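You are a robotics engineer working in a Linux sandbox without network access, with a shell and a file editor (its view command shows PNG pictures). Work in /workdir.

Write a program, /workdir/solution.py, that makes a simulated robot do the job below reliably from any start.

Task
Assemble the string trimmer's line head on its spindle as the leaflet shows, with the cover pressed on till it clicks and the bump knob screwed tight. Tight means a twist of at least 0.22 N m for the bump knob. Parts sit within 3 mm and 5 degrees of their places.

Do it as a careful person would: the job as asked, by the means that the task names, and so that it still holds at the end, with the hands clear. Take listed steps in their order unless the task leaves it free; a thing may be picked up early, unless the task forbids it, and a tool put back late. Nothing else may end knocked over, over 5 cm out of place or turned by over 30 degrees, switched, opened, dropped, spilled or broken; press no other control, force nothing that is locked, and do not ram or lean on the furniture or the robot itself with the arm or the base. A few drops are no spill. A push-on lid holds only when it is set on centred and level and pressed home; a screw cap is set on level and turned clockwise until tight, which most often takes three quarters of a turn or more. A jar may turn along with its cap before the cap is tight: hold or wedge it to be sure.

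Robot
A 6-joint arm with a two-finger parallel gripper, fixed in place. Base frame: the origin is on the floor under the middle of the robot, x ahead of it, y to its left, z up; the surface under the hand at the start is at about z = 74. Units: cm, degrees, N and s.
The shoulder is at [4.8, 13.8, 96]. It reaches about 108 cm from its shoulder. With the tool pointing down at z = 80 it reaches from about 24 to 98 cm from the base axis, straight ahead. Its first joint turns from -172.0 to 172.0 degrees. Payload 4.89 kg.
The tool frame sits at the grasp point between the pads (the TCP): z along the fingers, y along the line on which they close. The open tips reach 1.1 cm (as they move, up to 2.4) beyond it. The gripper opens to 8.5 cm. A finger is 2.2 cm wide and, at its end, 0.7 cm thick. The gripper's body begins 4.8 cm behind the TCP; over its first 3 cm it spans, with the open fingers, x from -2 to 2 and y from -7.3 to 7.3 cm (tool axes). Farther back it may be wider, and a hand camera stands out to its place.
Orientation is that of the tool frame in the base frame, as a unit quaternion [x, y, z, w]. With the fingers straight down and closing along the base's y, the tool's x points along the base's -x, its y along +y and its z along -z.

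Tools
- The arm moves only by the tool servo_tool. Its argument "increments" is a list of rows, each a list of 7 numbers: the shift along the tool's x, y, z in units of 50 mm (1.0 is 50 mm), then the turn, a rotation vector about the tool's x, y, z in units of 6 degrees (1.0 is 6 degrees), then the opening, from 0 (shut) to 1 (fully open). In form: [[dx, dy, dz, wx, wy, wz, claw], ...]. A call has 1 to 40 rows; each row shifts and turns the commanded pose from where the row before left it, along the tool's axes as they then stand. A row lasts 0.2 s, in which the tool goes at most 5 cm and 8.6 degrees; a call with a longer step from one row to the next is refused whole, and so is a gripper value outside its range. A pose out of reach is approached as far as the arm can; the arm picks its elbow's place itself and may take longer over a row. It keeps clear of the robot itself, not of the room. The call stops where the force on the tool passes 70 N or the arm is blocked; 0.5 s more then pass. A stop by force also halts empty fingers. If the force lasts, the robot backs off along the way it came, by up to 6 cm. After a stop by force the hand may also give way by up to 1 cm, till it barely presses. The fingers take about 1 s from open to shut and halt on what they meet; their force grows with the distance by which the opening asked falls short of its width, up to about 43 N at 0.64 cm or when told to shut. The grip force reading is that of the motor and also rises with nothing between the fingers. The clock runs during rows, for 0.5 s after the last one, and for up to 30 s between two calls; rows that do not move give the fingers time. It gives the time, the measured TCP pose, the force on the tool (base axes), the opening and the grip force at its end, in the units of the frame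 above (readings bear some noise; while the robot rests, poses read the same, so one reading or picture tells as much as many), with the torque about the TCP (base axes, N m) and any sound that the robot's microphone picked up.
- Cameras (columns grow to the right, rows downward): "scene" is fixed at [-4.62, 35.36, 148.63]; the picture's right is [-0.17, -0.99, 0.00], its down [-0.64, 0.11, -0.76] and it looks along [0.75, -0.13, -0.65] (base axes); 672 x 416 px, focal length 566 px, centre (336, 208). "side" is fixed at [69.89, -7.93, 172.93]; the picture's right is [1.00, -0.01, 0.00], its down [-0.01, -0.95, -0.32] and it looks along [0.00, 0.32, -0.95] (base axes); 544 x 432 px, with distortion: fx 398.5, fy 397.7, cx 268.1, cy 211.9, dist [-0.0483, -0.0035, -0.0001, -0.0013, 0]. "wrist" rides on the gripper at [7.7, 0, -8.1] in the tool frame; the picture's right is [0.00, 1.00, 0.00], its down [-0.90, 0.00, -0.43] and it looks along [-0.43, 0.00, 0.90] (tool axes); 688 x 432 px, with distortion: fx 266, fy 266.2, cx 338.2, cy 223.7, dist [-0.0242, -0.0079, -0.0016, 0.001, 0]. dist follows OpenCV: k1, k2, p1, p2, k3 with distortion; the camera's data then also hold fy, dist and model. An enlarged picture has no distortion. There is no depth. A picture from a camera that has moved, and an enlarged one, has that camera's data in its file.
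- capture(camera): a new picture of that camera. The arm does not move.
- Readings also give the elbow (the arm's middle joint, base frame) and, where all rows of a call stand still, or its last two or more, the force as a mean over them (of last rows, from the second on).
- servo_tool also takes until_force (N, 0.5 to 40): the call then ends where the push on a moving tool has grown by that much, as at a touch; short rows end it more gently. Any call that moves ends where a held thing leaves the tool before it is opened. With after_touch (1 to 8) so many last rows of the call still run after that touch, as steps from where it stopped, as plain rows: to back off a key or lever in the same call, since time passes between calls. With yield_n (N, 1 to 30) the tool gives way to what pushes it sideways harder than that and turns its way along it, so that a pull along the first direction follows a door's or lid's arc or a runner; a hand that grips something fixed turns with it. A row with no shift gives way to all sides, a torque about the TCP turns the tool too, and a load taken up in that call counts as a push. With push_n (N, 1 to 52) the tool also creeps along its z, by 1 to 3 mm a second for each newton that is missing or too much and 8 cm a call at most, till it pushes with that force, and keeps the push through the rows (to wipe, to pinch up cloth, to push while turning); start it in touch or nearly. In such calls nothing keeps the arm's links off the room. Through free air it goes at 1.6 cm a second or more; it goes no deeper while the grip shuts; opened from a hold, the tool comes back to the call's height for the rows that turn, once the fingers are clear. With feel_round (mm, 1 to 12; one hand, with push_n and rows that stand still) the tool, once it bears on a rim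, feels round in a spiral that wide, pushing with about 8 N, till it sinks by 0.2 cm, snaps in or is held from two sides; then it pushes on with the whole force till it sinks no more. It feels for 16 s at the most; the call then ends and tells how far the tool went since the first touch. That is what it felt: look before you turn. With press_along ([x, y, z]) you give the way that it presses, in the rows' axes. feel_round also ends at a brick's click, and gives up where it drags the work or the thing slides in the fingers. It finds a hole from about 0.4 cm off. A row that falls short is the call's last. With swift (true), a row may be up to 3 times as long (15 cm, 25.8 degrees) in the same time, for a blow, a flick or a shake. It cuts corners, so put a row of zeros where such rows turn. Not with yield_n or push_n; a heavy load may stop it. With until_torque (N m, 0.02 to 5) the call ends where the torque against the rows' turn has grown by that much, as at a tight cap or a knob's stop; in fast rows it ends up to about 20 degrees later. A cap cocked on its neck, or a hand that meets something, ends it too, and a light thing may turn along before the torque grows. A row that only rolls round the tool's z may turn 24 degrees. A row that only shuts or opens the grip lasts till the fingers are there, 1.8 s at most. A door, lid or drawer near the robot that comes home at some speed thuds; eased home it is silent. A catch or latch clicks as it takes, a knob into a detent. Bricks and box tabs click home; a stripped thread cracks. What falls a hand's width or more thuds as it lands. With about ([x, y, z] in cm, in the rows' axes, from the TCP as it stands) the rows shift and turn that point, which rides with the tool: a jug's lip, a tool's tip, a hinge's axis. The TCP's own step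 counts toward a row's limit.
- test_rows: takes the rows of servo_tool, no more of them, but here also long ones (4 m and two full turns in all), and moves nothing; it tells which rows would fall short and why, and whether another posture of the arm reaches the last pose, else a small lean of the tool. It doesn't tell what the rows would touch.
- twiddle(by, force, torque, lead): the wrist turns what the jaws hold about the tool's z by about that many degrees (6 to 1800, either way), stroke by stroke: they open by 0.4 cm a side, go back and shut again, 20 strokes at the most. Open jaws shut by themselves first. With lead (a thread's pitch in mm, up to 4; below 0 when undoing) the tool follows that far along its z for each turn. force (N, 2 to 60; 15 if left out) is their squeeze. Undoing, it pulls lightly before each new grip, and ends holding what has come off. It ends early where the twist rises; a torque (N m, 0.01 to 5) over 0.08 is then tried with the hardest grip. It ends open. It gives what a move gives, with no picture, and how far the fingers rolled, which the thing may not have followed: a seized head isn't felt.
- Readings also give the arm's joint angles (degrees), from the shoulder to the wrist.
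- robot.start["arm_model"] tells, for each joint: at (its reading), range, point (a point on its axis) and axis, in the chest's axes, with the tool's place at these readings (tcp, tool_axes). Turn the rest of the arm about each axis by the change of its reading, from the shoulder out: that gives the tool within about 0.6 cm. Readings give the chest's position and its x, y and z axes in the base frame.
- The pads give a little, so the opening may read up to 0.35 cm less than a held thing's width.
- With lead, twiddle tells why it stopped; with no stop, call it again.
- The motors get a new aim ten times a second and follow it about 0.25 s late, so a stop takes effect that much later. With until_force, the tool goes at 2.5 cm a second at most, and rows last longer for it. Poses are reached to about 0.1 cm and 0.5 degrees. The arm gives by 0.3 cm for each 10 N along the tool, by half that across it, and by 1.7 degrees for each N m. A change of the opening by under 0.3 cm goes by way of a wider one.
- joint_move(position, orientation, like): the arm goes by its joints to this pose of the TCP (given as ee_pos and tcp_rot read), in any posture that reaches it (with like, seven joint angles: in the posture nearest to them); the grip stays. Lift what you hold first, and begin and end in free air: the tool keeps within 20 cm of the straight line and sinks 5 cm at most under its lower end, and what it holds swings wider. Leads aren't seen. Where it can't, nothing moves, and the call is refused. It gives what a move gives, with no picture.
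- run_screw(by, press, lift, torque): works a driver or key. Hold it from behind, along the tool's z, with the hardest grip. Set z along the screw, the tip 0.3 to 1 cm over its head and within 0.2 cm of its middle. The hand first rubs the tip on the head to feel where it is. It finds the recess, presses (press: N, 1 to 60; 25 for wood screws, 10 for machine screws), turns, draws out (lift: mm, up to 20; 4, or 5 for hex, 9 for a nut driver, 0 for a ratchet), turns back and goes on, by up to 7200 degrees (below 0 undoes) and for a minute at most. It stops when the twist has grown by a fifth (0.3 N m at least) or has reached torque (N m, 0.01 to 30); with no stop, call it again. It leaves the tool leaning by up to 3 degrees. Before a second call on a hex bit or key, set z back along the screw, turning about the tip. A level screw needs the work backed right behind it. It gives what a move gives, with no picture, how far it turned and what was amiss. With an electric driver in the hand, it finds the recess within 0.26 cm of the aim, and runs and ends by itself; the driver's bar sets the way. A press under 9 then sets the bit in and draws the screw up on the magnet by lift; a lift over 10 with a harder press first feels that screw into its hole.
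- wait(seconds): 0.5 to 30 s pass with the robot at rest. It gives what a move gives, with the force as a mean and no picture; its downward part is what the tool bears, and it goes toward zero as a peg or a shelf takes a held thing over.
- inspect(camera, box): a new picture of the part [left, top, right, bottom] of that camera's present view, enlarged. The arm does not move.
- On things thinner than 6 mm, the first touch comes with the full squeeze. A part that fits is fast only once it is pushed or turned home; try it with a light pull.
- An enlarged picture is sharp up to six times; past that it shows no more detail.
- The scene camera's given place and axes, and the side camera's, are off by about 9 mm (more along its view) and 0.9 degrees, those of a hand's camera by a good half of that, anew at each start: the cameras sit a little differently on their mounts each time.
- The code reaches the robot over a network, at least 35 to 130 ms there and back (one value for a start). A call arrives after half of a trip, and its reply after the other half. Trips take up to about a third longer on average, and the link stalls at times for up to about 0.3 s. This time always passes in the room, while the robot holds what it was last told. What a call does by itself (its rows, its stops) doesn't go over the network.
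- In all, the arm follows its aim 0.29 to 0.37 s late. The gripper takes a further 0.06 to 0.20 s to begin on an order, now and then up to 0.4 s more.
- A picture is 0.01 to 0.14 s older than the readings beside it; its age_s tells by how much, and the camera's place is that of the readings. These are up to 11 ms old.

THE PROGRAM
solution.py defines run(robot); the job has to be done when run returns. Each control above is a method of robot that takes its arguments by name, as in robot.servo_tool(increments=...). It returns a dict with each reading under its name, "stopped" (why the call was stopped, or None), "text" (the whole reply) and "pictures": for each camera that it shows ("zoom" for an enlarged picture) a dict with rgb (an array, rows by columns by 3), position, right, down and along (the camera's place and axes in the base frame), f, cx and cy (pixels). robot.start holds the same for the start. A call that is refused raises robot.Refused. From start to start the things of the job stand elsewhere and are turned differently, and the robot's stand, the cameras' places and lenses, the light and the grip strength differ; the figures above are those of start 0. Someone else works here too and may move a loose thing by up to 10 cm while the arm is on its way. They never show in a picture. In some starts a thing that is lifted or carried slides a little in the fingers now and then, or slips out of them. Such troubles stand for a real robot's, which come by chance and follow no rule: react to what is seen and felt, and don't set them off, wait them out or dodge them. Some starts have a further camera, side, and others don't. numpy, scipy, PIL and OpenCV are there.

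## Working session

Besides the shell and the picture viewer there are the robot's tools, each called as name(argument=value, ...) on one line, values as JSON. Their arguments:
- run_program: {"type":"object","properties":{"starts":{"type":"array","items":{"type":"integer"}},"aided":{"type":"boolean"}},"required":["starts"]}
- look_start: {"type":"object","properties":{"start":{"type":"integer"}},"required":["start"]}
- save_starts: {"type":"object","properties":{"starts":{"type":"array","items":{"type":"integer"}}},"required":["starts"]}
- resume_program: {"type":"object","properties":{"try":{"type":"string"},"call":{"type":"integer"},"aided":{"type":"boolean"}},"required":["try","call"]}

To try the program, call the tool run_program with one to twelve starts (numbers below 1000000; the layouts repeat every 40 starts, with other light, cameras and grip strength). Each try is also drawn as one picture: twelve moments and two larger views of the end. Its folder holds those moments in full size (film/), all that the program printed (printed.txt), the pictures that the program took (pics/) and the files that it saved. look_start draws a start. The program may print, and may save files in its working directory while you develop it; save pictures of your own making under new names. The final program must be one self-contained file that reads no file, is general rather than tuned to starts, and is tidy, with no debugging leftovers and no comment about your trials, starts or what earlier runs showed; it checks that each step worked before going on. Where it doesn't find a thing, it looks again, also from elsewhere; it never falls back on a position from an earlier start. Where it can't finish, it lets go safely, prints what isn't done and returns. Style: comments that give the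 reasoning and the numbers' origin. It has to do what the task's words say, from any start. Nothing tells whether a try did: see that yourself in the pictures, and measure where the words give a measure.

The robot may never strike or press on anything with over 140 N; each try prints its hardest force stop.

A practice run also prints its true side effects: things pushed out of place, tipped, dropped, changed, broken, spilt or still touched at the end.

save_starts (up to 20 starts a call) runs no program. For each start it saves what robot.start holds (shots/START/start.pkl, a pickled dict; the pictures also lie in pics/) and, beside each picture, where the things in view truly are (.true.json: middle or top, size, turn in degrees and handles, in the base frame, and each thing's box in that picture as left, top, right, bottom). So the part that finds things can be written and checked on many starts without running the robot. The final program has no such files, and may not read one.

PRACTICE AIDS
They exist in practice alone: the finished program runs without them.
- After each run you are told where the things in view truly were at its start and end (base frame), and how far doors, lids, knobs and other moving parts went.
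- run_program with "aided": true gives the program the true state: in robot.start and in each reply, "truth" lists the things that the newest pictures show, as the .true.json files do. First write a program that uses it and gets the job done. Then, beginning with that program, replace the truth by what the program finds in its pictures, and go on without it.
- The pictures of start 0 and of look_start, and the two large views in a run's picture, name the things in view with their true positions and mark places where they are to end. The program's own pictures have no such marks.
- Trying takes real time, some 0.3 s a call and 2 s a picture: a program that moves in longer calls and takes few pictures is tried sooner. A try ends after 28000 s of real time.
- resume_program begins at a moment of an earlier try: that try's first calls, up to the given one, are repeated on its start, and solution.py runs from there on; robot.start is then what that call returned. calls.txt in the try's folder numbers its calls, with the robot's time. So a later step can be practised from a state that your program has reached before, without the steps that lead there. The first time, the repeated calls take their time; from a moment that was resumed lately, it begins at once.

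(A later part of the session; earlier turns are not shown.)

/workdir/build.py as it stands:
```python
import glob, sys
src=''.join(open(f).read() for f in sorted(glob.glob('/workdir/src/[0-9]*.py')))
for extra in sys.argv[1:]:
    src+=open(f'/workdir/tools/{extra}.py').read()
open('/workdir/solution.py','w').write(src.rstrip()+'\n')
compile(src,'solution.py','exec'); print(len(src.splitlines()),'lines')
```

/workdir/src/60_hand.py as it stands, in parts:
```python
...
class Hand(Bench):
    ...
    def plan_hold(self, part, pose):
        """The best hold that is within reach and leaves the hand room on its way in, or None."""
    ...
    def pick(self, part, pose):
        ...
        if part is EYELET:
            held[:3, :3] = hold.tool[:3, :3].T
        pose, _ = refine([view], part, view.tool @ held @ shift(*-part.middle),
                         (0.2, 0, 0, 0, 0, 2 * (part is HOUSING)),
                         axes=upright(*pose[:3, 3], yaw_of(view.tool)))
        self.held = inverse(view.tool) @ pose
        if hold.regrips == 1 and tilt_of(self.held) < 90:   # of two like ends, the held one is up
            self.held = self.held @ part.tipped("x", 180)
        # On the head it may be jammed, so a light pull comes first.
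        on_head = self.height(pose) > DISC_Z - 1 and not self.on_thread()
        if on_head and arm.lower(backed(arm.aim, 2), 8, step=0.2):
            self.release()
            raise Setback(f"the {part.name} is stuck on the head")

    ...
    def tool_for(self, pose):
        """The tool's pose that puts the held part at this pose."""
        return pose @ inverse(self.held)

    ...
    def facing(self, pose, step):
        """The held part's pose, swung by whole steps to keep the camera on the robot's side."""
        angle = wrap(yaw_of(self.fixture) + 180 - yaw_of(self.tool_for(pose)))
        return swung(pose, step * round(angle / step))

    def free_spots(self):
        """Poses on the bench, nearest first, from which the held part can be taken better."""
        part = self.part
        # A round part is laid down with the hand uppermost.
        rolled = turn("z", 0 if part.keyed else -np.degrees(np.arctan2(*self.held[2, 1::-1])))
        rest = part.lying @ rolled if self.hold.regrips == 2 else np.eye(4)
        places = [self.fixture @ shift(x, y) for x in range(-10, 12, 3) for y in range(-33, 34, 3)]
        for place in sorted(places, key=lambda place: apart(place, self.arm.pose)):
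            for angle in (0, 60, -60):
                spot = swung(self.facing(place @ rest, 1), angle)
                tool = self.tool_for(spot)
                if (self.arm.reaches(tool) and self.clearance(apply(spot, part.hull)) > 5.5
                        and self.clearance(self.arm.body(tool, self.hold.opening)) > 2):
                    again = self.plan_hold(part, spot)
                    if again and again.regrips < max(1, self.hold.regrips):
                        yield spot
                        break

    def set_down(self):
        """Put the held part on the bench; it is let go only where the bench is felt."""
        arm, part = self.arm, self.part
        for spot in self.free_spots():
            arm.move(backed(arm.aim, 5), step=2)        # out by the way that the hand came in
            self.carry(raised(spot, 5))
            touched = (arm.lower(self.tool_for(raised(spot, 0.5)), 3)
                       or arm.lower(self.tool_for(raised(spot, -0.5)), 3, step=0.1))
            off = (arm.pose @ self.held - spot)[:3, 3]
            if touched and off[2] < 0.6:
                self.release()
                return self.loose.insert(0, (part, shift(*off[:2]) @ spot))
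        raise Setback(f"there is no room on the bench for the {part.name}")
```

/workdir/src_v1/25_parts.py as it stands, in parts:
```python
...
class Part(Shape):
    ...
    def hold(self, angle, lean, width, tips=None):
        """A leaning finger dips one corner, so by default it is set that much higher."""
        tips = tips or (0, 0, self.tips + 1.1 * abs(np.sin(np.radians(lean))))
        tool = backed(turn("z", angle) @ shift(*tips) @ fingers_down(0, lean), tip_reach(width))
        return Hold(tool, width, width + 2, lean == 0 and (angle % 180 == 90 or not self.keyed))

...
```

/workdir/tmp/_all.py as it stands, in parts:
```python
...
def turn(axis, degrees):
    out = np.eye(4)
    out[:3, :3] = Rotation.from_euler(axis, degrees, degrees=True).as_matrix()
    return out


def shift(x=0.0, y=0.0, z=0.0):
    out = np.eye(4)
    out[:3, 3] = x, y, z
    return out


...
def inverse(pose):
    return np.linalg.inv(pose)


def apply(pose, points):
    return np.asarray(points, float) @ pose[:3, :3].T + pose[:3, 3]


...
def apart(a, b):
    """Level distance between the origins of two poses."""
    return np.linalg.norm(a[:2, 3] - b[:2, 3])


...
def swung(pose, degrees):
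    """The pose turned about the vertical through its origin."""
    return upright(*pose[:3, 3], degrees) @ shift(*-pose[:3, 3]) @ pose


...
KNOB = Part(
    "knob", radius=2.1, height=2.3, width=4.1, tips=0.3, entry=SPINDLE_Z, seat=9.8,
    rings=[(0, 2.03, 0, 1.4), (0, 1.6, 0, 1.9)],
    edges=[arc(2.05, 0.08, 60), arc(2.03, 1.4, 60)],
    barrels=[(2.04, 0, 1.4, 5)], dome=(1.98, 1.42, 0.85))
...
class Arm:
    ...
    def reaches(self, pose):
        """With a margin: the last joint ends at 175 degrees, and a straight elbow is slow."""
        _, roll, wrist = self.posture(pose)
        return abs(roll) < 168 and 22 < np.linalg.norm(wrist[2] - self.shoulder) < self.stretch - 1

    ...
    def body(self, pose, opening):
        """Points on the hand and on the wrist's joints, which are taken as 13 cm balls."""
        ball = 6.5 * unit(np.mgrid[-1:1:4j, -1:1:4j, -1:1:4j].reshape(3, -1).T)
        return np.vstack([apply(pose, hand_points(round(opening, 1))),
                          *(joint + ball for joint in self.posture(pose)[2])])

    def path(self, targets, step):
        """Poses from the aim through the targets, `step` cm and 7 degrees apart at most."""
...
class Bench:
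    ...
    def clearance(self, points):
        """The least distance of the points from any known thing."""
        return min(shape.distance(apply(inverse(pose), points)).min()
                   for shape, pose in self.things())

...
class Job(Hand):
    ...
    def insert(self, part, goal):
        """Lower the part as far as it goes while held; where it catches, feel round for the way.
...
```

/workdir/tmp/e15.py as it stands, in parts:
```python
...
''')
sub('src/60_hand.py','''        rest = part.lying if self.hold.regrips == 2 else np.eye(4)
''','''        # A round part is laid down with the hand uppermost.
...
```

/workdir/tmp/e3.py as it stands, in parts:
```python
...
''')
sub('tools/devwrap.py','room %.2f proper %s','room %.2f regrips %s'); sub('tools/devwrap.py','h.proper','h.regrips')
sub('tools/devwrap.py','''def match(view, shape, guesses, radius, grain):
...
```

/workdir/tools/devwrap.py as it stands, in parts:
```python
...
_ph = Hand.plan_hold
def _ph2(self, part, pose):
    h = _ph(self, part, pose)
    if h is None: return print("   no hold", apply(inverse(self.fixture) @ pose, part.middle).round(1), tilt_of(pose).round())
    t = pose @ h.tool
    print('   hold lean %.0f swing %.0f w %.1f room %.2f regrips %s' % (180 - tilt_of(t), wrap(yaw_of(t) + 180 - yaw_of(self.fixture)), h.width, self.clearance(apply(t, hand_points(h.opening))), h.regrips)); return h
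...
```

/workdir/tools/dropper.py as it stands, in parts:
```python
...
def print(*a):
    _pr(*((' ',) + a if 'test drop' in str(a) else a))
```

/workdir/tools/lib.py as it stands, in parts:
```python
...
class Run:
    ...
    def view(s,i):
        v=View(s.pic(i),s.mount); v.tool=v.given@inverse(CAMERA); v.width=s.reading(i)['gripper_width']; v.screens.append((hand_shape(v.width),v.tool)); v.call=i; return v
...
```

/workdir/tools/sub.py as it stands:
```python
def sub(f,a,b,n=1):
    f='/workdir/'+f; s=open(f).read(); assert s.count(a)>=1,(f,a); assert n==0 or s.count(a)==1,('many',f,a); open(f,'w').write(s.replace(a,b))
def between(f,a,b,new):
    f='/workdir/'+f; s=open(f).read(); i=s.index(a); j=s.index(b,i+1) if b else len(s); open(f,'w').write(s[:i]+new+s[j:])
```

```bash
cd /workdir && cut -c1-180 runs/038_start129/verbose.txt; cat > tmp/t.py <<'EOF'
import sys; sys.path.insert(0,'/workdir/tools')
from lib import *
r=Run('038_start129')
e=[e for e in r.ev if e['kind']=='refine' and e['where'][-1]=='pick'][0]
v=r.view(e['calls'][0]); held=inverse(v.tool)@e['pose']
print(held)
rolled=turn("z",-np.degrees(np.arctan2(*held[2,1::-1])))
print(KNOB.lying@rolled@inverse(held))
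print(KNOB.lying)
EOF
python tmp/t.py
```

```text
[1]  FIT knob
[35]    survey 34 calls 
[45]    examine knob [ 0.   0.  10.9] t0 -> [-0.  -0.   8.7] t18 [0.71, 0.39, 0.03, 0.95, 0.84, 0.17]
[55] examine knob [ 15.3 -12.5   0.3] t180 -> [ 15.1 -12.5   1.1] t180 [0.78, 0.9, 0.96, 0.96, 0.74, 0.86]
[55]    hold lean 37 swing 5 w 4.1 room 1.29 regrips 2
     #58 t564 servo {'until_force': 5} [79.36, 34.45, 78.74] F [0.1, 0.0, 0.4] w 6.12 {}
     #61 t567 servo {'until_force': 5} [80.45, 35.8, 76.7] F [0.1, 0.0, 0.5] w 6.12 {}
[64]    no hold [  9.3 -19.    2. ] 90.0
[64]    no hold [  6.3 -19.    2. ] 90.0
[64]    no hold [  9.3 -22.    2. ] 90.0
[64]    no hold [  6.3 -22.    2. ] 90.0
[64]    no hold [  9.3 -25.    2. ] 90.0
[64]    no hold [  3.3 -22.    2. ] 90.0
[64]    no hold [  6.3 -25.    2. ] 90.0
[64]    no hold [  3.3 -25.    2. ] 90.0
[64]    no hold [  9.3 -28.    2. ] 90.0
[64]    no hold [  0.3 -22.    2. ] 90.0
[64]    no hold [ -3.3 -15.    2. ] 90.0
[64]    no hold [  6.3 -28.    2. ] 90.0
[64]    no hold [ -3.3 -18.    2. ] 90.0
[64]    no hold [ -2.7 -17.    2. ] 90.0
[64]    no hold [  0.3 -25.    2. ] 90.0
[64]    no hold [  3.3 -28.    2. ] 90.0
[64]    no hold [  9.3 -31.    2. ] 90.0
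[64]    no hold [  6.3 -31.    2. ] 90.0
[64]    no hold [  0.3 -28.    2. ] 90.0
[64]    no hold [ -6.3 -18.    2. ] 90.0
[64]    no hold [ -5.7 -17.    2. ] 90.0
[64]    no hold [ -2.7 -25.    2. ] 90.0
[64]    no hold [  3.3 -31.    2. ] 90.0
[64]    no hold [ -6.3 -21.    2. ] 90.0
[64]    no hold [ -5.7 -20.    2. ] 90.0
[64]    no hold [  9.3 -34.    2. ] 90.0
[64]    no hold [ -2.7 -28.    2. ] 90.0
[64]    no hold [  0.3 -31.    2. ] 90.0
[64]    no hold [ -9.3 -15.    2. ] 90.0
[64]    no hold [  6.3 -34.    2. ] 90.0
[64]    no hold [ -6.3 -24.    2. ] 90.0
[64]    no hold [ -5.7 -25.    2. ] 90.0
[64]    no hold [ -9.3 -18.    2. ] 90.0
[64]    no hold [ -8.7 -17.    2. ] 90.0
[64]    no hold [  3.3 -34.    2. ] 90.0
[64]    no hold [ -9.3 -21.    2. ] 90.0
[64]    no hold [ -8.7 -20.    2. ] 90.0
[64]    no hold [ -2.7 -31.    2. ] 90.0
[64]    no hold [ -5.7 -28.    2. ] 90.0
[64]    no hold [  0.3 -34.    2. ] 90.0
[64]    no hold [ -9.3 -24.    2. ] 90.0
[64]    no hold [ -8.7 -25.    2. ] 90.0
[64]    no hold [ -8.7 -23.    2. ] 90.0
[64]    no hold [-12.3 -15.    2. ] 90.0
[64]    no hold [-11.7 -14.    2. ] 90.0
[64]    no hold [-12.3 -18.    2. ] 90.0
[64]    no hold [-11.7 -17.    2. ] 90.0
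[64]    no hold [ -5.7 -31.    2. ] 90.0
[64]    no hold [ -2.7 -34.    2. ] 90.0
[64]    no hold [-12.3 -21.    2. ] 90.0
[64]    no hold [-11.7 -20.    2. ] 90.0
[64]    no hold [ -9.3 -27.    2. ] 90.0
[64]    no hold [ -8.7 -28.    2. ] 90.0
[64]    no hold [-12.3 -24.    2. ] 90.0
[64]    no hold [-11.7 -25.    2. ] 90.0
[64]    no hold [-11.7 -23.    2. ] 90.0
[64]    no hold [ -5.7 -34.    2. ] 90.0
[64]    no hold [ -9.3 -30.    2. ] 90.0
[64]    no hold [ -8.7 -31.    2. ] 90.0
[64]    no hold [-12.3 -27.    2. ] 90.0
[64]    no hold [-11.7 -28.    2. ] 90.0
[64]    no hold [-11.7 -26.    2. ] 90.0
[64]    no hold [ 2.7 15.   2. ] 90.0
[64]    no hold [ -8.7 -34.    2. ] 90.0
[64]    no hold [-12.3 -30.    2. ] 90.0
[64]    no hold [-11.7 -31.    2. ] 90.0
[64]    no hold [-0.3 15.   2. ] 90.0
[64]    no hold [ 9.3 17.   2. ] 90.0
[64]    no hold [ 9.3 19.   2. ] 90.0
[64]    no hold [ 6.3 17.   2. ] 90.0
[64]    no hold [ 6.3 19.   2. ] 90.0
[64]    no hold [-12.3 -33.    2. ] 90.0
[64]    no hold [-11.7 -34.    2. ] 90.0
[64]    no hold [ 2.7 18.   2. ] 90.0
[64]    no hold [ 3.3 17.   2. ] 90.0
[64]    no hold [-0.3 18.   2. ] 90.0
[64]    no hold [ 0.3 17.   2. ] 90.0
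[64]    no hold [ 9.3 20.   2. ] 90.0
[64]    no hold [ 9.3 22.   2. ] 90.0
[64]    no hold [ 6.3 20.   2. ] 90.0
[64]    no hold [ 6.3 22.   2. ] 90.0
[64]    no hold [-3.3 18.   2. ] 90.0
[64]    no hold [-2.7 17.   2. ] 90.0
[64]    no hold [-11.7  11.    2. ] 90.0
[64]    no hold [ 3.3 20.   2. ] 90.0
[64]    no hold [ 3.3 22.   2. ] 90.0
[64]    no hold [-6.3 18.   2. ] 90.0
[64]    no hold [-5.7 17.   2. ] 90.0
[64]    no hold [-0.3 21.   2. ] 90.0
[64]    no hold [ 0.3 20.   2. ] 90.0
[64]    no hold [-12.3  15.    2. ] 90.0
[64]    no hold [-11.7  14.    2. ] 90.0
[64]    no hold [ 9.3 23.   2. ] 90.0
[64]    no hold [ 9.3 25.   2. ] 90.0
[64]    no hold [-3.3 21.   2. ] 90.0
[64]    no hold [-2.7 20.   2. ] 90.0
[64]    no hold [ 6.3 23.   2. ] 90.0
[64]    no hold [ 6.3 25.   2. ] 90.0
[64]    no hold [-9.3 18.   2. ] 90.0
[64]    no hold [-8.7 17.   2. ] 90.0
[64]    no hold [ 3.3 23.   2. ] 90.0
[64]    no hold [ 3.3 25.   2. ] 90.0
[64]    no hold [-6.3 21.   2. ] 90.0
[64]    no hold [-5.7 20.   2. ] 90.0
[64]    no hold [-0.3 24.   2. ] 90.0
[64]    no hold [ 0.3 23.   2. ] 90.0
[64]    no hold [ 0.3 25.   2. ] 90.0
[64]    no hold [-12.3  18.    2. ] 90.0
[64]    no hold [-11.7  17.    2. ] 90.0
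[64]    no hold [-3.3 24.   2. ] 90.0
[64]    no hold [-2.7 23.   2. ] 90.0
[64]    no hold [-2.7 25.   2. ] 90.0
[64]    no hold [ 9.3 26.   2. ] 90.0
[64]    no hold [ 9.3 28.   2. ] 90.0
[64]    no hold [-9.3 21.   2. ] 90.0
[64]    no hold [-8.7 20.   2. ] 90.0
[64]    no hold [ 6.3 26.   2. ] 90.0
[64]    no hold [ 6.3 28.   2. ] 90.0
[64]    no hold [ 3.3 26.   2. ] 90.0
[64]    no hold [ 3.3 28.   2. ] 90.0
[64]    no hold [-6.3 24.   2. ] 90.0
[64]    no hold [-5.7 23.   2. ] 90.0
[64]    no hold [-5.7 25.   2. ] 90.0
[64]    no hold [-12.3  21.    2. ] 90.0
[64]    no hold [-11.7  20.    2. ] 90.0
[64]    no hold [-0.3 27.   2. ] 90.0
[64]    no hold [ 0.3 26.   2. ] 90.0
[64]    no hold [ 0.3 28.   2. ] 90.0
[64]    no hold [-9.3 24.   2. ] 90.0
[64]    no hold [-8.7 23.   2. ] 90.0
[64]    no hold [-8.7 25.   2. ] 90.0
[64]    no hold [-3.3 27.   2. ] 90.0
[64]    no hold [-2.7 26.   2. ] 90.0
[64]    no hold [-2.7 28.   2. ] 90.0
[64]    no hold [ 9.3 31.   2. ] 90.0
[64]    no hold [ 6.3 29.   2. ] 90.0
[64]    no hold [ 6.3 31.   2. ] 90.0
[64]    no hold [ 3.3 29.   2. ] 90.0
[64]    no hold [ 3.3 31.   2. ] 90.0
[64]    no hold [-6.3 27.   2. ] 90.0
[64]    no hold [-5.7 26.   2. ] 90.0
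[64]    no hold [-5.7 28.   2. ] 90.0
[64]    no hold [-12.3  24.    2. ] 90.0
[64]    no hold [-11.7  23.    2. ] 90.0
[64]    no hold [-11.7  25.    2. ] 90.0
[64]    no hold [-0.3 30.   2. ] 90.0
[64]    no hold [ 0.3 29.   2. ] 90.0
[64]    no hold [ 0.3 31.   2. ] 90.0
[64]    no hold [-9.3 27.   2. ] 90.0
[64]    no hold [-8.7 26.   2. ] 90.0
[64]    no hold [-8.7 28.   2. ] 90.0
[64]    no hold [-3.3 30.   2. ] 90.0
[64]    no hold [-2.7 29.   2. ] 90.0
[64]    no hold [-2.7 31.   2. ] 90.0
[64]    no hold [ 9.3 34.   2. ] 90.0
[64]    no hold [ 6.3 32.   2. ] 90.0
[64]    no hold [ 6.3 34.   2. ] 90.0
[64]    no hold [-6.3 30.   2. ] 90.0
[64]    no hold [-5.7 29.   2. ] 90.0
[64]    no hold [-5.7 31.   2. ] 90.0
[64]    no hold [-12.3  27.    2. ] 90.0
[64]    no hold [-11.7  26.    2. ] 90.0
[64]    no hold [-11.7  28.    2. ] 90.0
[64]    no hold [ 3.3 32.   2. ] 90.0
[64]    no hold [ 3.3 34.   2. ] 90.0
[64]    no hold [-0.3 33.   2. ] 90.0
[64]    no hold [ 0.3 32.   2. ] 90.0
[64]    no hold [ 0.3 34.   2. ] 90.0
[64]    no hold [-9.3 30.   2. ] 90.0
[64]    no hold [-8.7 29.   2. ] 90.0
[64]    no hold [-8.7 31.   2. ] 90.0
[64]    no hold [-3.3 33.   2. ] 90.0
[64]    no hold [-2.7 32.   2. ] 90.0
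[64]    no hold [-2.7 34.   2. ] 90.0
[64]    no hold [-12.3  30.    2. ] 90.0
[64]    no hold [-11.7  29.    2. ] 90.0
[64]    no hold [-11.7  31.    2. ] 90.0
[64]    no hold [-6.3 33.   2. ] 90.0
[64]    no hold [-5.7 32.   2. ] 90.0
[64]    no hold [-5.7 34.   2. ] 90.0
[64]    no hold [-9.3 33.   2. ] 90.0
[64]    no hold [-8.7 32.   2. ] 90.0
[64]    no hold [-8.7 34.   2. ] 90.0
[64]    no hold [-12.3  33.    2. ] 90.0
[64]    no hold [-11.7  32.    2. ] 90.0
[64]    no hold [-11.7  34.    2. ] 90.0
[64] Trying again: there is no room on the bench for the knob
[64]    no hold [  9.3 -19.    2. ] 90.0
[64]    no hold [  6.3 -19.    2. ] 90.0
[64]    no hold [  9.3 -22.    2. ] 90.0
[64]    no hold [  6.3 -22.    2. ] 90.0
[64]    no hold [  9.3 -25.    2. ] 90.0
[64]    no hold [  3.3 -22.    2. ] 90.0
[64]    no hold [  6.3 -25.    2. ] 90.0
[64]    no hold [  3.3 -25.    2. ] 90.0
[64]    no hold [  9.3 -28.    2. ] 90.0
[64]    no hold [  0.3 -22.    2. ] 90.0
[64]    no hold [ -3.3 -15.    2. ] 90.0
[64]    no hold [  6.3 -28.    2. ] 90.0
[64]    no hold [ -3.3 -18.    2. ] 90.0
[64]    no hold [ -2.7 -17.    2. ] 90.0
[64]    no hold [  0.3 -25.    2. ] 90.0
[64]    no hold [  3.3 -28.    2. ] 90.0
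[64]    no hold [  9.3 -31.    2. ] 90.0
[64]    no hold [  6.3 -31.    2. ] 90.0
[64]    no hold [  0.3 -28.    2. ] 90.0
[64]    no hold [ -6.3 -18.    2. ] 90.0
[64]    no hold [ -5.7 -17.    2. ] 90.0
[64]    no hold [ -2.7 -25.    2. ] 90.0
[64]    no hold [  3.3 -31.    2. ] 90.0
[64]    no hold [ -6.3 -21.    2. ] 90.0
[64]    no hold [ -5.7 -20.    2. ] 90.0
[64]    no hold [  9.3 -34.    2. ] 90.0
[64]    no hold [ -2.7 -28.    2. ] 90.0
[64]    no hold [  0.3 -31.    2. ] 90.0
[64]    no hold [ -9.3 -15.    2. ] 90.0
[64]    no hold [  6.3 -34.    2. ] 90.0
[64]    no hold [ -6.3 -24.    2. ] 90.0
[64]    no hold [ -5.7 -25.    2. ] 90.0
[64]    no hold [ -9.3 -18.    2. ] 90.0
[64]    no hold [ -8.7 -17.    2. ] 90.0
[64]    no hold [  3.3 -34.    2. ] 90.0
[64]    no hold [ -9.3 -21.    2. ] 90.0
[64]    no hold [ -8.7 -20.    2. ] 90.0
[64]    no hold [ -2.7 -31.    2. ] 90.0
[64]    no hold [ -5.7 -28.    2. ] 90.0
[64]    no hold [  0.3 -34.    2. ] 90.0
[64]    no hold [ -9.3 -24.    2. ] 90.0
[64]    no hold [ -8.7 -25.    2. ] 90.0
[64]    no hold [ -8.7 -23.    2. ] 90.0
[64]    no hold [-12.3 -15.    2. ] 90.0
[64]    no hold [-11.7 -14.    2. ] 90.0
[64]    no hold [-12.3 -18.    2. ] 90.0
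[64]    no hold [-11.7 -17.    2. ] 90.0
[64]    no hold [ -5.7 -31.    2. ] 90.0
[64]    no hold [ -2.7 -34.    2. ] 90.0
[64]    no hold [-12.3 -21.    2. ] 90.0
[64]    no hold [-11.7 -20.    2. ] 90.0
[64]    no hold [ -9.3 -27.    2. ] 90.0
[64]    no hold [ -8.7 -28.    2. ] 90.0
[64]    no hold [-12.3 -24.    2. ] 90.0
[64]    no hold [-11.7 -25.    2. ] 90.0
[64]    no hold [-11.7 -23.    2. ] 90.0
[64]    no hold [ -5.7 -34.    2. ] 90.0
[64]    no hold [ -9.3 -30.    2. ] 90.0
[64]    no hold [ -8.7 -31.    2. ] 90.0
[64]    no hold [-12.3 -27.    2. ] 90.0
[64]    no hold [-11.7 -28.    2. ] 90.0
[64]    no hold [-11.7 -26.    2. ] 90.0
[64]    no hold [ 2.7 15.   2. ] 90.0
[64]    no hold [ -8.7 -34.    2. ] 90.0
[64]    no hold [-12.3 -30.    2. ] 90.0
[64]    no hold [-11.7 -31.    2. ] 90.0
[64]    no hold [-0.3 15.   2. ] 90.0
[64]    no hold [ 9.3 17.   2. ] 90.0
[64]    no hold [ 9.3 19.   2. ] 90.0
[64]    no hold [ 6.3 17.   2. ] 90.0
[64]    no hold [ 6.3 19.   2. ] 90.0
[64]    no hold [-12.3 -33.    2. ] 90.0
[64]    no hold [-11.7 -34.    2. ] 90.0
[64]    no hold [ 2.7 18.   2. ] 90.0
[64]    no hold [ 3.3 17.   2. ] 90.0
[64]    no hold [-0.3 18.   2. ] 90.0
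[64]    no hold [ 0.3 17.   2. ] 90.0
[64]    no hold [ 9.3 20.   2. ] 90.0
[64]    no hold [ 9.3 22.   2. ] 90.0
[64]    no hold [ 6.3 20.   2. ] 90.0
[64]    no hold [ 6.3 22.   2. ] 90.0
[64]    no hold [-3.3 18.   2. ] 90.0
[64]    no hold [-2.7 17.   2. ] 90.0
[64]    no hold [-11.7  11.    2. ] 90.0
[64]    no hold [ 3.3 20.   2. ] 90.0
[64]    no hold [ 3.3 22.   2. ] 90.0
[64]    no hold [-6.3 18.   2. ] 90.0
[64]    no hold [-5.7 17.   2. ] 90.0
[64]    no hold [-0.3 21.   2. ] 90.0
[64]    no hold [ 0.3 20.   2. ] 90.0
[64]    no hold [-12.3  15.    2. ] 90.0
[64]    no hold [-11.7  14.    2. ] 90.0
[64]    no hold [ 9.3 23.   2. ] 90.0
[64]    no hold [ 9.3 25.   2. ] 90.0
[64]    no hold [-3.3 21.   2. ] 90.0
[64]    no hold [-2.7 20.   2. ] 90.0
[64]    no hold [ 6.3 23.   2. ] 90.0
[64]    no hold [ 6.3 25.   2. ] 90.0
[64]    no hold [-9.3 18.   2. ] 90.0
[64]    no hold [-8.7 17.   2. ] 90.0
[64]    no hold [ 3.3 23.   2. ] 90.0
[64]    no hold [ 3.3 25.   2. ] 90.0
[64]    no hold [-6.3 21.   2. ] 90.0
[64]    no hold [-5.7 20.   2. ] 90.0
[64]    no hold [-0.3 24.   2. ] 90.0
[64]    no hold [ 0.3 23.   2. ] 90.0
[64]    no hold [ 0.3 25.   2. ] 90.0
[64]    no hold [-12.3  18.    2. ] 90.0
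[64]    no hold [-11.7  17.    2. ] 90.0
[64]    no hold [-3.3 24.   2. ] 90.0
[64]    no hold [-2.7 23.   2. ] 90.0
[64]    no hold [-2.7 25.   2. ] 90.0
[64]    no hold [ 9.3 26.   2. ] 90.0
[64]    no hold [ 9.3 28.   2. ] 90.0
[64]    no hold [-9.3 21.   2. ] 90.0
[64]    no hold [-8.7 20.   2. ] 90.0
[64]    no hold [ 6.3 26.   2. ] 90.0
[64]    no hold [ 6.3 28.   2. ] 90.0
[64]    no hold [ 3.3 26.   2. ] 90.0
[64]    no hold [ 3.3 28.   2. ] 90.0
[64]    no hold [-6.3 24.   2. ] 90.0
[64]    no hold [-5.7 23.   2. ] 90.0
[64]    no hold [-5.7 25.   2. ] 90.0
[64]    no hold [-12.3  21.    2. ] 90.0
[64]    no hold [-11.7  20.    2. ] 90.0
[64]    no hold [-0.3 27.   2. ] 90.0
[64]    no hold [ 0.3 26.   2. ] 90.0
[64]    no hold [ 0.3 28.   2. ] 90.0
[64]    no hold [-9.3 24.   2. ] 90.0
[64]    no hold [-8.7 23.   2. ] 90.0
[64]    no hold [-8.7 25.   2. ] 90.0
[64]    no hold [-3.3 27.   2. ] 90.0
[64]    no hold [-2.7 26.   2. ] 90.0
[64]    no hold [-2.7 28.   2. ] 90.0
[64]    no hold [ 9.3 31.   2. ] 90.0
[64]    no hold [ 6.3 29.   2. ] 90.0
[64]    no hold [ 6.3 31.   2. ] 90.0
[64]    no hold [ 3.3 29.   2. ] 90.0
[64]    no hold [ 3.3 31.   2. ] 90.0
[64]    no hold [-6.3 27.   2. ] 90.0
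[64]    no hold [-5.7 26.   2. ] 90.0
[64]    no hold [-5.7 28.   2. ] 90.0
[64]    no hold [-12.3  24.    2. ] 90.0
[64]    no hold [-11.7  23.    2. ] 90.0
[64]    no hold [-11.7  25.    2. ] 90.0
[64]    no hold [-0.3 30.   2. ] 90.0
[64]    no hold [ 0.3 29.   2. ] 90.0
[64]    no hold [ 0.3 31.   2. ] 90.0
[64]    no hold [-9.3 27.   2. ] 90.0
[64]    no hold [-8.7 26.   2. ] 90.0
[64]    no hold [-8.7 28.   2. ] 90.0
[64]    no hold [-3.3 30.   2. ] 90.0
[64]    no hold [-2.7 29.   2. ] 90.0
[64]    no hold [-2.7 31.   2. ] 90.0
[64]    no hold [ 9.3 34.   2. ] 90.0
[64]    no hold [ 6.3 32.   2. ] 90.0
[64]    no hold [ 6.3 34.   2. ] 90.0
[64]    no hold [-6.3 30.   2. ] 90.0
[64]    no hold [-5.7 29.   2. ] 90.0
[64]    no hold [-5.7 31.   2. ] 90.0
[64]    no hold [-12.3  27.    2. ] 90.0
[64]    no hold [-11.7  26.    2. ] 90.0
[64]    no hold [-11.7  28.    2. ] 90.0
[64]    no hold [ 3.3 32.   2. ] 90.0
[64]    no hold [ 3.3 34.   2. ] 90.0
[64]    no hold [-0.3 33.   2. ] 90.0
[64]    no hold [ 0.3 32.   2. ] 90.0
[64]    no hold [ 0.3 34.   2. ] 90.0
[64]    no hold [-9.3 30.   2. ] 90.0
[64]    no hold [-8.7 29.   2. ] 90.0
[64]    no hold [-8.7 31.   2. ] 90.0
[64]    no hold [-3.3 33.   2. ] 90.0
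[64]    no hold [-2.7 32.   2. ] 90.0
[64]    no hold [-2.7 34.   2. ] 90.0
[64]    no hold [-12.3  30.    2. ] 90.0
[64]    no hold [-11.7  29.    2. ] 90.0
[64]    no hold [-11.7  31.    2. ] 90.0
[64]    no hold [-6.3 33.   2. ] 90.0
[64]    no hold [-5.7 32.   2. ] 90.0
[64]    no hold [-5.7 34.   2. ] 90.0
[64]    no hold [-9.3 33.   2. ] 90.0
[64]    no hold [-8.7 32.   2. ] 90.0
< truncated lines 377-569 >
...90.0
[64]    no hold [  9.3 -22.    2. ] 90.0
[64]    no hold [  6.3 -22.    2. ] 90.0
[64]    no hold [  9.3 -25.    2. ] 90.0
[64]    no hold [  3.3 -22.    2. ] 90.0
[64]    no hold [  6.3 -25.    2. ] 90.0
[64]    no hold [  3.3 -25.    2. ] 90.0
[64]    no hold [  9.3 -28.    2. ] 90.0
[64]    no hold [  0.3 -22.    2. ] 90.0
[64]    no hold [ -3.3 -15.    2. ] 90.0
[64]    no hold [  6.3 -28.    2. ] 90.0
[64]    no hold [ -3.3 -18.    2. ] 90.0
[64]    no hold [ -2.7 -17.    2. ] 90.0
[64]    no hold [  0.3 -25.    2. ] 90.0
[64]    no hold [  3.3 -28.    2. ] 90.0
[64]    no hold [  9.3 -31.    2. ] 90.0
[64]    no hold [  6.3 -31.    2. ] 90.0
[64]    no hold [  0.3 -28.    2. ] 90.0
[64]    no hold [ -6.3 -18.    2. ] 90.0
[64]    no hold [ -5.7 -17.    2. ] 90.0
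[64]    no hold [ -2.7 -25.    2. ] 90.0
[64]    no hold [  3.3 -31.    2. ] 90.0
[64]    no hold [ -6.3 -21.    2. ] 90.0
[64]    no hold [ -5.7 -20.    2. ] 90.0
[64]    no hold [  9.3 -34.    2. ] 90.0
[64]    no hold [ -2.7 -28.    2. ] 90.0
[64]    no hold [  0.3 -31.    2. ] 90.0
[64]    no hold [ -9.3 -15.    2. ] 90.0
[64]    no hold [  6.3 -34.    2. ] 90.0
[64]    no hold [ -6.3 -24.    2. ] 90.0
[64]    no hold [ -5.7 -25.    2. ] 90.0
[64]    no hold [ -9.3 -18.    2. ] 90.0
[64]    no hold [ -8.7 -17.    2. ] 90.0
[64]    no hold [  3.3 -34.    2. ] 90.0
[64]    no hold [ -9.3 -21.    2. ] 90.0
[64]    no hold [ -8.7 -20.    2. ] 90.0
[64]    no hold [ -2.7 -31.    2. ] 90.0
[64]    no hold [ -5.7 -28.    2. ] 90.0
[64]    no hold [  0.3 -34.    2. ] 90.0
[64]    no hold [ -9.3 -24.    2. ] 90.0
[64]    no hold [ -8.7 -25.    2. ] 90.0
[64]    no hold [ -8.7 -23.    2. ] 90.0
[64]    no hold [-12.3 -15.    2. ] 90.0
[64]    no hold [-11.7 -14.    2. ] 90.0
[64]    no hold [-12.3 -18.    2. ] 90.0
[64]    no hold [-11.7 -17.    2. ] 90.0
[64]    no hold [ -5.7 -31.    2. ] 90.0
[64]    no hold [ -2.7 -34.    2. ] 90.0
[64]    no hold [-12.3 -21.    2. ] 90.0
[64]    no hold [-11.7 -20.    2. ] 90.0
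[64]    no hold [ -9.3 -27.    2. ] 90.0
[64]    no hold [ -8.7 -28.    2. ] 90.0
[64]    no hold [-12.3 -24.    2. ] 90.0
[64]    no hold [-11.7 -25.    2. ] 90.0
[64]    no hold [-11.7 -23.    2. ] 90.0
[64]    no hold [ -5.7 -34.    2. ] 90.0
[64]    no hold [ -9.3 -30.    2. ] 90.0
[64]    no hold [ -8.7 -31.    2. ] 90.0
[64]    no hold [-12.3 -27.    2. ] 90.0
[64]    no hold [-11.7 -28.    2. ] 90.0
[64]    no hold [-11.7 -26.    2. ] 90.0
[64]    no hold [ 2.7 15.   2. ] 90.0
[64]    no hold [ -8.7 -34.    2. ] 90.0
[64]    no hold [-12.3 -30.    2. ] 90.0
[64]    no hold [-11.7 -31.    2. ] 90.0
[64]    no hold [-0.3 15.   2. ] 90.0
[64]    no hold [ 9.3 17.   2. ] 90.0
[64]    no hold [ 9.3 19.   2. ] 90.0
[64]    no hold [ 6.3 17.   2. ] 90.0
[64]    no hold [ 6.3 19.   2. ] 90.0
[64]    no hold [-12.3 -33.    2. ] 90.0
[64]    no hold [-11.7 -34.    2. ] 90.0
[64]    no hold [ 2.7 18.   2. ] 90.0
[64]    no hold [ 3.3 17.   2. ] 90.0
[64]    no hold [-0.3 18.   2. ] 90.0
[64]    no hold [ 0.3 17.   2. ] 90.0
[64]    no hold [ 9.3 20.   2. ] 90.0
[64]    no hold [ 9.3 22.   2. ] 90.0
[64]    no hold [ 6.3 20.   2. ] 90.0
[64]    no hold [ 6.3 22.   2. ] 90.0
[64]    no hold [-3.3 18.   2. ] 90.0
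[64]    no hold [-2.7 17.   2. ] 90.0
[64]    no hold [-11.7  11.    2. ] 90.0
[64]    no hold [ 3.3 20.   2. ] 90.0
[64]    no hold [ 3.3 22.   2. ] 90.0
[64]    no hold [-6.3 18.   2. ] 90.0
[64]    no hold [-5.7 17.   2. ] 90.0
[64]    no hold [-0.3 21.   2. ] 90.0
[64]    no hold [ 0.3 20.   2. ] 90.0
[64]    no hold [-12.3  15.    2. ] 90.0
[64]    no hold [-11.7  14.    2. ] 90.0
[64]    no hold [ 9.3 23.   2. ] 90.0
[64]    no hold [ 9.3 25.   2. ] 90.0
[64]    no hold [-3.3 21.   2. ] 90.0
[64]    no hold [-2.7 20.   2. ] 90.0
[64]    no hold [ 6.3 23.   2. ] 90.0
[64]    no hold [ 6.3 25.   2. ] 90.0
[64]    no hold [-9.3 18.   2. ] 90.0
[64]    no hold [-8.7 17.   2. ] 90.0
[64]    no hold [ 3.3 23.   2. ] 90.0
[64]    no hold [ 3.3 25.   2. ] 90.0
[64]    no hold [-6.3 21.   2. ] 90.0
[64]    no hold [-5.7 20.   2. ] 90.0
[64]    no hold [-0.3 24.   2. ] 90.0
[64]    no hold [ 0.3 23.   2. ] 90.0
[64]    no hold [ 0.3 25.   2. ] 90.0
[64]    no hold [-12.3  18.    2. ] 90.0
[64]    no hold [-11.7  17.    2. ] 90.0
[64]    no hold [-3.3 24.   2. ] 90.0
[64]    no hold [-2.7 23.   2. ] 90.0
[64]    no hold [-2.7 25.   2. ] 90.0
[64]    no hold [ 9.3 26.   2. ] 90.0
[64]    no hold [ 9.3 28.   2. ] 90.0
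[64]    no hold [-9.3 21.   2. ] 90.0
[64]    no hold [-8.7 20.   2. ] 90.0
[64]    no hold [ 6.3 26.   2. ] 90.0
[64]    no hold [ 6.3 28.   2. ] 90.0
[64]    no hold [ 3.3 26.   2. ] 90.0
[64]    no hold [ 3.3 28.   2. ] 90.0
[64]    no hold [-6.3 24.   2. ] 90.0
[64]    no hold [-5.7 23.   2. ] 90.0
[64]    no hold [-5.7 25.   2. ] 90.0
[64]    no hold [-12.3  21.    2. ] 90.0
[64]    no hold [-11.7  20.    2. ] 90.0
[64]    no hold [-0.3 27.   2. ] 90.0
[64]    no hold [ 0.3 26.   2. ] 90.0
[64]    no hold [ 0.3 28.   2. ] 90.0
[64]    no hold [-9.3 24.   2. ] 90.0
[64]    no hold [-8.7 23.   2. ] 90.0
[64]    no hold [-8.7 25.   2. ] 90.0
[64]    no hold [-3.3 27.   2. ] 90.0
[64]    no hold [-2.7 26.   2. ] 90.0
[64]    no hold [-2.7 28.   2. ] 90.0
[64]    no hold [ 9.3 31.   2. ] 90.0
[64]    no hold [ 6.3 29.   2. ] 90.0
[64]    no hold [ 6.3 31.   2. ] 90.0
[64]    no hold [ 3.3 29.   2. ] 90.0
[64]    no hold [ 3.3 31.   2. ] 90.0
[64]    no hold [-6.3 27.   2. ] 90.0
[64]    no hold [-5.7 26.   2. ] 90.0
[64]    no hold [-5.7 28.   2. ] 90.0
[64]    no hold [-12.3  24.    2. ] 90.0
[64]    no hold [-11.7  23.    2. ] 90.0
[64]    no hold [-11.7  25.    2. ] 90.0
[64]    no hold [-0.3 30.   2. ] 90.0
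[64]    no hold [ 0.3 29.   2. ] 90.0
[64]    no hold [ 0.3 31.   2. ] 90.0
[64]    no hold [-9.3 27.   2. ] 90.0
[64]    no hold [-8.7 26.   2. ] 90.0
[64]    no hold [-8.7 28.   2. ] 90.0
[64]    no hold [-3.3 30.   2. ] 90.0
[64]    no hold [-2.7 29.   2. ] 90.0
[64]    no hold [-2.7 31.   2. ] 90.0
[64]    no hold [ 9.3 34.   2. ] 90.0
[64]    no hold [ 6.3 32.   2. ] 90.0
[64]    no hold [ 6.3 34.   2. ] 90.0
[64]    no hold [-6.3 30.   2. ] 90.0
[64]    no hold [-5.7 29.   2. ] 90.0
[64]    no hold [-5.7 31.   2. ] 90.0
[64]    no hold [-12.3  27.    2. ] 90.0
[64]    no hold [-11.7  26.    2. ] 90.0
[64]    no hold [-11.7  28.    2. ] 90.0
[64]    no hold [ 3.3 32.   2. ] 90.0
[64]    no hold [ 3.3 34.   2. ] 90.0
[64]    no hold [-0.3 33.   2. ] 90.0
[64]    no hold [ 0.3 32.   2. ] 90.0
[64]    no hold [ 0.3 34.   2. ] 90.0
[64]    no hold [-9.3 30.   2. ] 90.0
[64]    no hold [-8.7 29.   2. ] 90.0
[64]    no hold [-8.7 31.   2. ] 90.0
[64]    no hold [-3.3 33.   2. ] 90.0
[64]    no hold [-2.7 32.   2. ] 90.0
[64]    no hold [-2.7 34.   2. ] 90.0
[64]    no hold [-12.3  30.    2. ] 90.0
[64]    no hold [-11.7  29.    2. ] 90.0
[64]    no hold [-11.7  31.    2. ] 90.0
[64]    no hold [-6.3 33.   2. ] 90.0
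[64]    no hold [-5.7 32.   2. ] 90.0
[64]    no hold [-5.7 34.   2. ] 90.0
[64]    no hold [-9.3 33.   2. ] 90.0
[64]    no hold [-8.7 32.   2. ] 90.0
[64]    no hold [-8.7 34.   2. ] 90.0
[64]    no hold [-12.3  33.    2. ] 90.0
[64]    no hold [-11.7  32.    2. ] 90.0
[64]    no hold [-11.7  34.    2. ] 90.0
[64]    no hold [  9.3 -19.    2. ] 90.0
[64]    no hold [  6.3 -19.    2. ] 90.0
[64]    no hold [  9.3 -22.    2. ] 90.0
[64]    no hold [  6.3 -22.    2. ] 90.0
[64]    no hold [  9.3 -25.    2. ] 90.0
[64]    no hold [  3.3 -22.    2. ] 90.0
[64]    no hold [  6.3 -25.    2. ] 90.0
[64]    no hold [  3.3 -25.    2. ] 90.0
[64]    no hold [  9.3 -28.    2. ] 90.0
[64]    no hold [  0.3 -22.    2. ] 90.0
[64]    no hold [ -3.3 -15.    2. ] 90.0
[64]    no hold [  6.3 -28.    2. ] 90.0
[64]    no hold [ -3.3 -18.    2. ] 90.0
[64]    no hold [ -2.7 -17.    2. ] 90.0
[64]    no hold [  0.3 -25.    2. ] 90.0
[64]    no hold [  3.3 -28.    2. ] 90.0
[64]    no hold [  9.3 -31.    2. ] 90.0
[64]    no hold [  6.3 -31.    2. ] 90.0
[64]    no hold [  0.3 -28.    2. ] 90.0
[64]    no hold [ -6.3 -18.    2. ] 90.0
[64]    no hold [ -5.7 -17.    2. ] 90.0
[64]    no hold [ -2.7 -25.    2. ] 90.0
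[64]    no hold [  3.3 -31.    2. ] 90.0
[64]    no hold [ -6.3 -21.    2. ] 90.0
[64]    no hold [ -5.7 -20.    2. ] 90.0
[64]    no hold [  9.3 -34.    2. ] 90.0
[64]    no hold [ -2.7 -28.    2. ] 90.0
[64]    no hold [  0.3 -31.    2. ] 90.0
[64]    no hold [ -9.3 -15.    2. ] 90.0
[64]    no hold [  6.3 -34.    2. ] 90.0
[64]    no hold [ -6.3 -24.    2. ] 90.0
[64]    no hold [ -5.7 -25.    2. ] 90.0
[64]    no hold [ -9.3 -18.    2. ] 90.0
[64]    no hold [ -8.7 -17.    2. ] 90.0
[64]    no hold [  3.3 -34.    2. ] 90.0
[64]    no hold [ -9.3 -21.    2. ] 90.0
[64]    no hold [ -8.7 -20.    2. ] 90.0
[64]    no hold [ -2.7 -31.    2. ] 90.0
[64]    no hold [ -5.7 -28.    2. ] 90.0
[64]    no hold [  0.3 -34.    2. ] 90.0
[64]    no hold [ -9.3 -24.    2. ] 90.0
[64]    no hold [ -8.7 -25.    2. ] 90.0
[64]    no hold [ -8.7 -23.    2. ] 90.0
[64]    no hold [-12.3 -15.    2. ] 90.0
[64]    no hold [-11.7 -14.    2. ] 90.0
[64]    no hold [-12.3 -18.    2. ] 90.0
[64]    no hold [-11.7 -17.    2. ] 90.0
[64]    no hold [ -5.7 -31.    2. ] 90.0
[64]    no hold [ -2.7 -34.    2. ] 90.0
[64]    no hold [-12.3 -21.    2. ] 90.0
[64]    no hold [-11.7 -20.    2. ] 90.0
[64]    no hold [ -9.3 -27.    2. ] 90.0
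[64]    no hold [ -8.7 -28.    2. ] 90.0
[64]    no hold [-12.3 -24.    2. ] 90.0
[64]    no hold [-11.7 -25.    2. ] 90.0
[64]    no hold [-11.7 -23.    2. ] 90.0
[64]    no hold [ -5.7 -34.    2. ] 90.0
[64]    no hold [ -9.3 -30.    2. ] 90.0
[64]    no hold [ -8.7 -31.    2. ] 90.0
[64]    no hold [-12.3 -27.    2. ] 90.0
[64]    no hold [-11.7 -28.    2. ] 90.0
[64]    no hold [-11.7 -26.    2. ] 90.0
[64]    no hold [ 2.7 15.   2. ] 90.0
[64]    no hold [ -8.7 -34.    2. ] 90.0
[64]    no hold [-12.3 -30.    2. ] 90.0
[64]    no hold [-11.7 -31.    2. ] 90.0
[64]    no hold [-0.3 15.   2. ] 90.0
[64]    no hold [ 9.3 17.   2. ] 90.0
[64]    no hold [ 9.3 19.   2. ] 90.0
[64]    no hold [ 6.3 17.   2. ] 90.0
[64]    no hold [ 6.3 19.   2. ] 90.0
[64]    no hold [-12.3 -33.    2. ] 90.0
[64]    no hold [-11.7 -34.    2. ] 90.0
[64]    no hold [ 2.7 18.   2. ] 90.0
[64]    no hold [ 3.3 17.   2. ] 90.0
[64]    no hold [-0.3 18.   2. ] 90.0
[64]    no hold [ 0.3 17.   2. ] 90.0
[64]    no hold [ 9.3 20.   2. ] 90.0
[64]    no hold [ 9.3 22.   2. ] 90.0
[64]    no hold [ 6.3 20.   2. ] 90.0
[64]    no hold [ 6.3 22.   2. ] 90.0
[64]    no hold [-3.3 18.   2. ] 90.0
[64]    no hold [-2.7 17.   2. ] 90.0
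[64]    no hold [-11.7  11.    2. ] 90.0
[64]    no hold [ 3.3 20.   2. ] 90.0
[64]    no hold [ 3.3 22.   2. ] 90.0
[64]    no hold [-6.3 18.   2. ] 90.0
[64]    no hold [-5.7 17.   2. ] 90.0
[64]    no hold [-0.3 21.   2. ] 90.0
[64]    no hold [ 0.3 20.   2. ] 90.0
[64]    no hold [-12.3  15.    2. ] 90.0
[64]    no hold [-11.7  14.    2. ] 90.0
[64]    no hold [ 9.3 23.   2. ] 90.0
[64]    no hold [ 9.3 25.   2. ] 90.0
[64]    no hold [-3.3 21.   2. ] 90.0
[64]    no hold [-2.7 20.   2. ] 90.0
[64]    no hold [ 6.3 23.   2. ] 90.0
[64]    no hold [ 6.3 25.   2. ] 90.0
[64]    no hold [-9.3 18.   2. ] 90.0
[64]    no hold [-8.7 17.   2. ] 90.0
[64]    no hold [ 3.3 23.   2. ] 90.0
[64]    no hold [ 3.3 25.   2. ] 90.0
[64]    no hold [-6.3 21.   2. ] 90.0
[64]    no hold [-5.7 20.   2. ] 90.0
[64]    no hold [-0.3 24.   2. ] 90.0
[64]    no hold [ 0.3 23.   2. ] 90.0
[64]    no hold [ 0.3 25.   2. ] 90.0
[64]    no hold [-12.3  18.    2. ] 90.0
[64]    no hold [-11.7  17.    2. ] 90.0
[64]    no hold [-3.3 24.   2. ] 90.0
[64]    no hold [-2.7 23.   2. ] 90.0
[64]    no hold [-2.7 25.   2. ] 90.0
[64]    no hold [ 9.3 26.   2. ] 90.0
[64]    no hold [ 9.3 28.   2. ] 90.0
[64]    no hold [-9.3 21.   2. ] 90.0
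[64]    no hold [-8.7 20.   2. ] 90.0
[64]    no hold [ 6.3 26.   2. ] 90.0
[64]    no hold [ 6.3 28.   2. ] 90.0
[64]    no hold [ 3.3 26.   2. ] 90.0
[64]    no hold [ 3.3 28.   2. ] 90.0
[64]    no hold [-6.3 24.   2. ] 90.0
[64]    no hold [-5.7 23.   2. ] 90.0
[64]    no hold [-5.7 25.   2. ] 90.0
[64]    no hold [-12.3  21.    2. ] 90.0
[64]    no hold [-11.7  20.    2. ] 90.0
[64]    no hold [-0.3 27.   2. ] 90.0
[64]    no hold [ 0.3 26.   2. ] 90.0
[64]    no hold [ 0.3 28.   2. ] 90.0
[64]    no hold [-9.3 24.   2. ] 90.0
[64]    no hold [-8.7 23.   2. ] 90.0
[64]    no hold [-8.7 25.   2. ] 90.0
[64]    no hold [-3.3 27.   2. ] 90.0
[64]    no hold [-2.7 26.   2. ] 90.0
[64]    no hold [-2.7 28.   2. ] 90.0
[64]    no hold [ 9.3 31.   2. ] 90.0
[64]    no hold [ 6.3 29.   2. ] 90.0
[64]    no hold [ 6.3 31.   2. ] 90.0
[64]    no hold [ 3.3 29.   2. ] 90.0
[64]    no hold [ 3.3 31.   2. ] 90.0
[64]    no hold [-6.3 27.   2. ] 90.0
[64]    no hold [-5.7 26.   2. ] 90.0
[64]    no hold [-5.7 28.   2. ] 90.0
[64]    no hold [-12.3  24.    2. ] 90.0
[64]    no hold [-11.7  23.    2. ] 90.0
[64]    no hold [-11.7  25.    2. ] 90.0
[64]    no hold [-0.3 30.   2. ] 90.0
[64]    no hold [ 0.3 29.   2. ] 90.0
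[64]    no hold [ 0.3 31.   2. ] 90.0
[64]    no hold [-9.3 27.   2. ] 90.0
[64]    no hold [-8.7 26.   2. ] 90.0
[64]    no hold [-8.7 28.   2. ] 90.0
[64]    no hold [-3.3 30.   2. ] 90.0
[64]    no hold [-2.7 29.   2. ] 90.0
[64]    no hold [-2.7 31.   2. ] 90.0
[64]    no hold [ 9.3 34.   2. ] 90.0
[64]    no hold [ 6.3 32.   2. ] 90.0
[64]    no hold [ 6.3 34.   2. ] 90.0
[64]    no hold [-6.3 30.   2. ] 90.0
[64]    no hold [-5.7 29.   2. ] 90.0
[64]    no hold [-5.7 31.   2. ] 90.0
[64]    no hold [-12.3  27.    2. ] 90.0
[64]    no hold [-11.7  26.    2. ] 90.0
[64]    no hold [-11.7  28.    2. ] 90.0
[64]    no hold [ 3.3 32.   2. ] 90.0
[64]    no hold [ 3.3 34.   2. ] 90.0
[64]    no hold [-0.3 33.   2. ] 90.0
[64]    no hold [ 0.3 32.   2. ] 90.0
[64]    no hold [ 0.3 34.   2. ] 90.0
[64]    no hold [-9.3 30.   2. ] 90.0
[64]    no hold [-8.7 29.   2. ] 90.0
[64]    no hold [-8.7 31.   2. ] 90.0
[64]    no hold [-3.3 33.   2. ] 90.0
[64]    no hold [-2.7 32.   2. ] 90.0
[64]    no hold [-2.7 34.   2. ] 90.0
[64]    no hold [-12.3  30.    2. ] 90.0
[64]    no hold [-11.7  29.    2. ] 90.0
[64]    no hold [-11.7  31.    2. ] 90.0
[64]    no hold [-6.3 33.   2. ] 90.0
[64]    no hold [-5.7 32.   2. ] 90.0
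[64]    no hold [-5.7 34.   2. ] 90.0
[64]    no hold [-9.3 33.   2. ] 90.0
[64]    no hold [-8.7 32.   2. ] 90.0
[64]    no hold [-8.7 34.   2. ] 90.0
[64]    no hold [-12.3  33.    2. ] 90.0
[64]    no hold [-11.7  32.    2. ] 90.0
[64]    no hold [-11.7  34.    2. ] 90.0
[64] cpu 50.6 calls 65 time 569.7
[[ 0.773 -0.209  0.599 -0.517]
 [ 0.257  0.966  0.005 -0.006]
 [-0.58   0.15   0.8    0.964]
 [ 0.     0.     0.     1.   ]]
[[ 0.599  0.005  0.8   -1.611]
 [ 0.009 -1.    -0.    -0.001]
 [ 0.8    0.007 -0.599  3.042]
 [ 0.     0.     0.     1.   ]]
[[ 0.    0.    1.   -1.15]
 [ 0.    1.    0.    0.  ]
 [-1.    0.    0.    2.05]
 [ 0.    0.    0.    1.  ]]
```

```bash
cd /workdir && cat > tmp/e16.py <<'EOF'
import sys; sys.path.insert(0,'/workdir/tools')
from sub import *
between('src/60_hand.py','    def free_spots(self):','    def set_down(self):','''    def free_spots(self):
        """Poses on the bench, nearest first; those that allow a better hold come before others."""
        part = self.part
        rest = part.lying if self.hold.regrips == 2 else np.eye(4)
        places = [self.fixture @ shift(x, y) for x in range(-10, 12, 3) for y in range(-33, 34, 3)]
        places.sort(key=lambda place: apart(place, self.arm.pose))
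        for choosy, place in itertools.product((True, False), places):
            for angle in (0, 60, -60, 90, -90):
                spot = swung(self.facing(place @ rest, 1), angle)
                tool = self.tool_for(spot)
                if (self.arm.reaches(tool) and self.clearance(apply(spot, part.hull)) > 5.5
                        and self.clearance(self.arm.body(tool, self.hold.opening)) > 2):
                    again = self.plan_hold(part, spot)
                    if not choosy or again and again.regrips < max(1, self.hold.regrips):
                        yield spot
                        break

''')
sub('src/60_hand.py','''        # On the head it may be jammed''','''        if hold.regrips == 2 and not part.keyed:            # it will lie with the hand uppermost
            self.held = self.held @ turn("z", np.degrees(np.arctan2(*self.held[2, 1::-1])))
        # On the head it may be jammed''')
sub('tools/devwrap.py','''    h = _ph(self, part, pose)
''','''    h = _ph(self, part, pose)
    if _tb.extract_stack()[-2].name == 'free_spots': return h
''')
EOF
python tmp/e16.py; python build.py devwrap resume
```

```text
1611 lines
```

resume_program(try="037_start129", call=264, aided=true)

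```text
start 129: the program ran to its end; ended at 856 s after 122 calls; force stops 0; side effects: none; picture: runs/039_start129/film.png
truly, at the start (base frame, cm): line head housing middle [57.7, 51.9, 76.1], turned 42.0 degrees; line eyelet middle [47.7, 54.4, 75.0], turned -160.0 degrees; line eyelet middle [30.5, 44.8, 75.0], turned -180.0 degrees; feed spring middle [24.4, 50.5, 74.7], turned -42.0 degrees; wound line spool middle [86.4, 9.9, 76.0], turned 93.0 degrees; spool cover middle [67.7, 18.6, 75.0], turned 155.0 degrees; bump knob middle [74.8, 45.6, 75.1], turned 111.0 degrees
truly, at the end (base frame, cm): line head housing middle [61.5, 34.6, 81.1], turned -45.0 degrees; wound line spool middle [61.5, 34.7, 81.8], turned 94.0 degrees; spool cover middle [61.5, 34.6, 82.6], turned 148.0 degrees; bump knob middle [61.5, 34.6, 84.9], turned -10.0 degrees; leaflet middle [86.5, 57.6, 87.3], turned -49.0 degrees
[55] examine knob [ 15.3 -12.5   0.3] t180 -> [ 15.1 -12.5   1.1] t180 [0.79, 0.91, 0.95, 0.96, 0.73, 0.86]
[120] The line head is assembled, with the cover latched and the knob tight.
[121] cpu 41.9 calls 122 time 856.4
```

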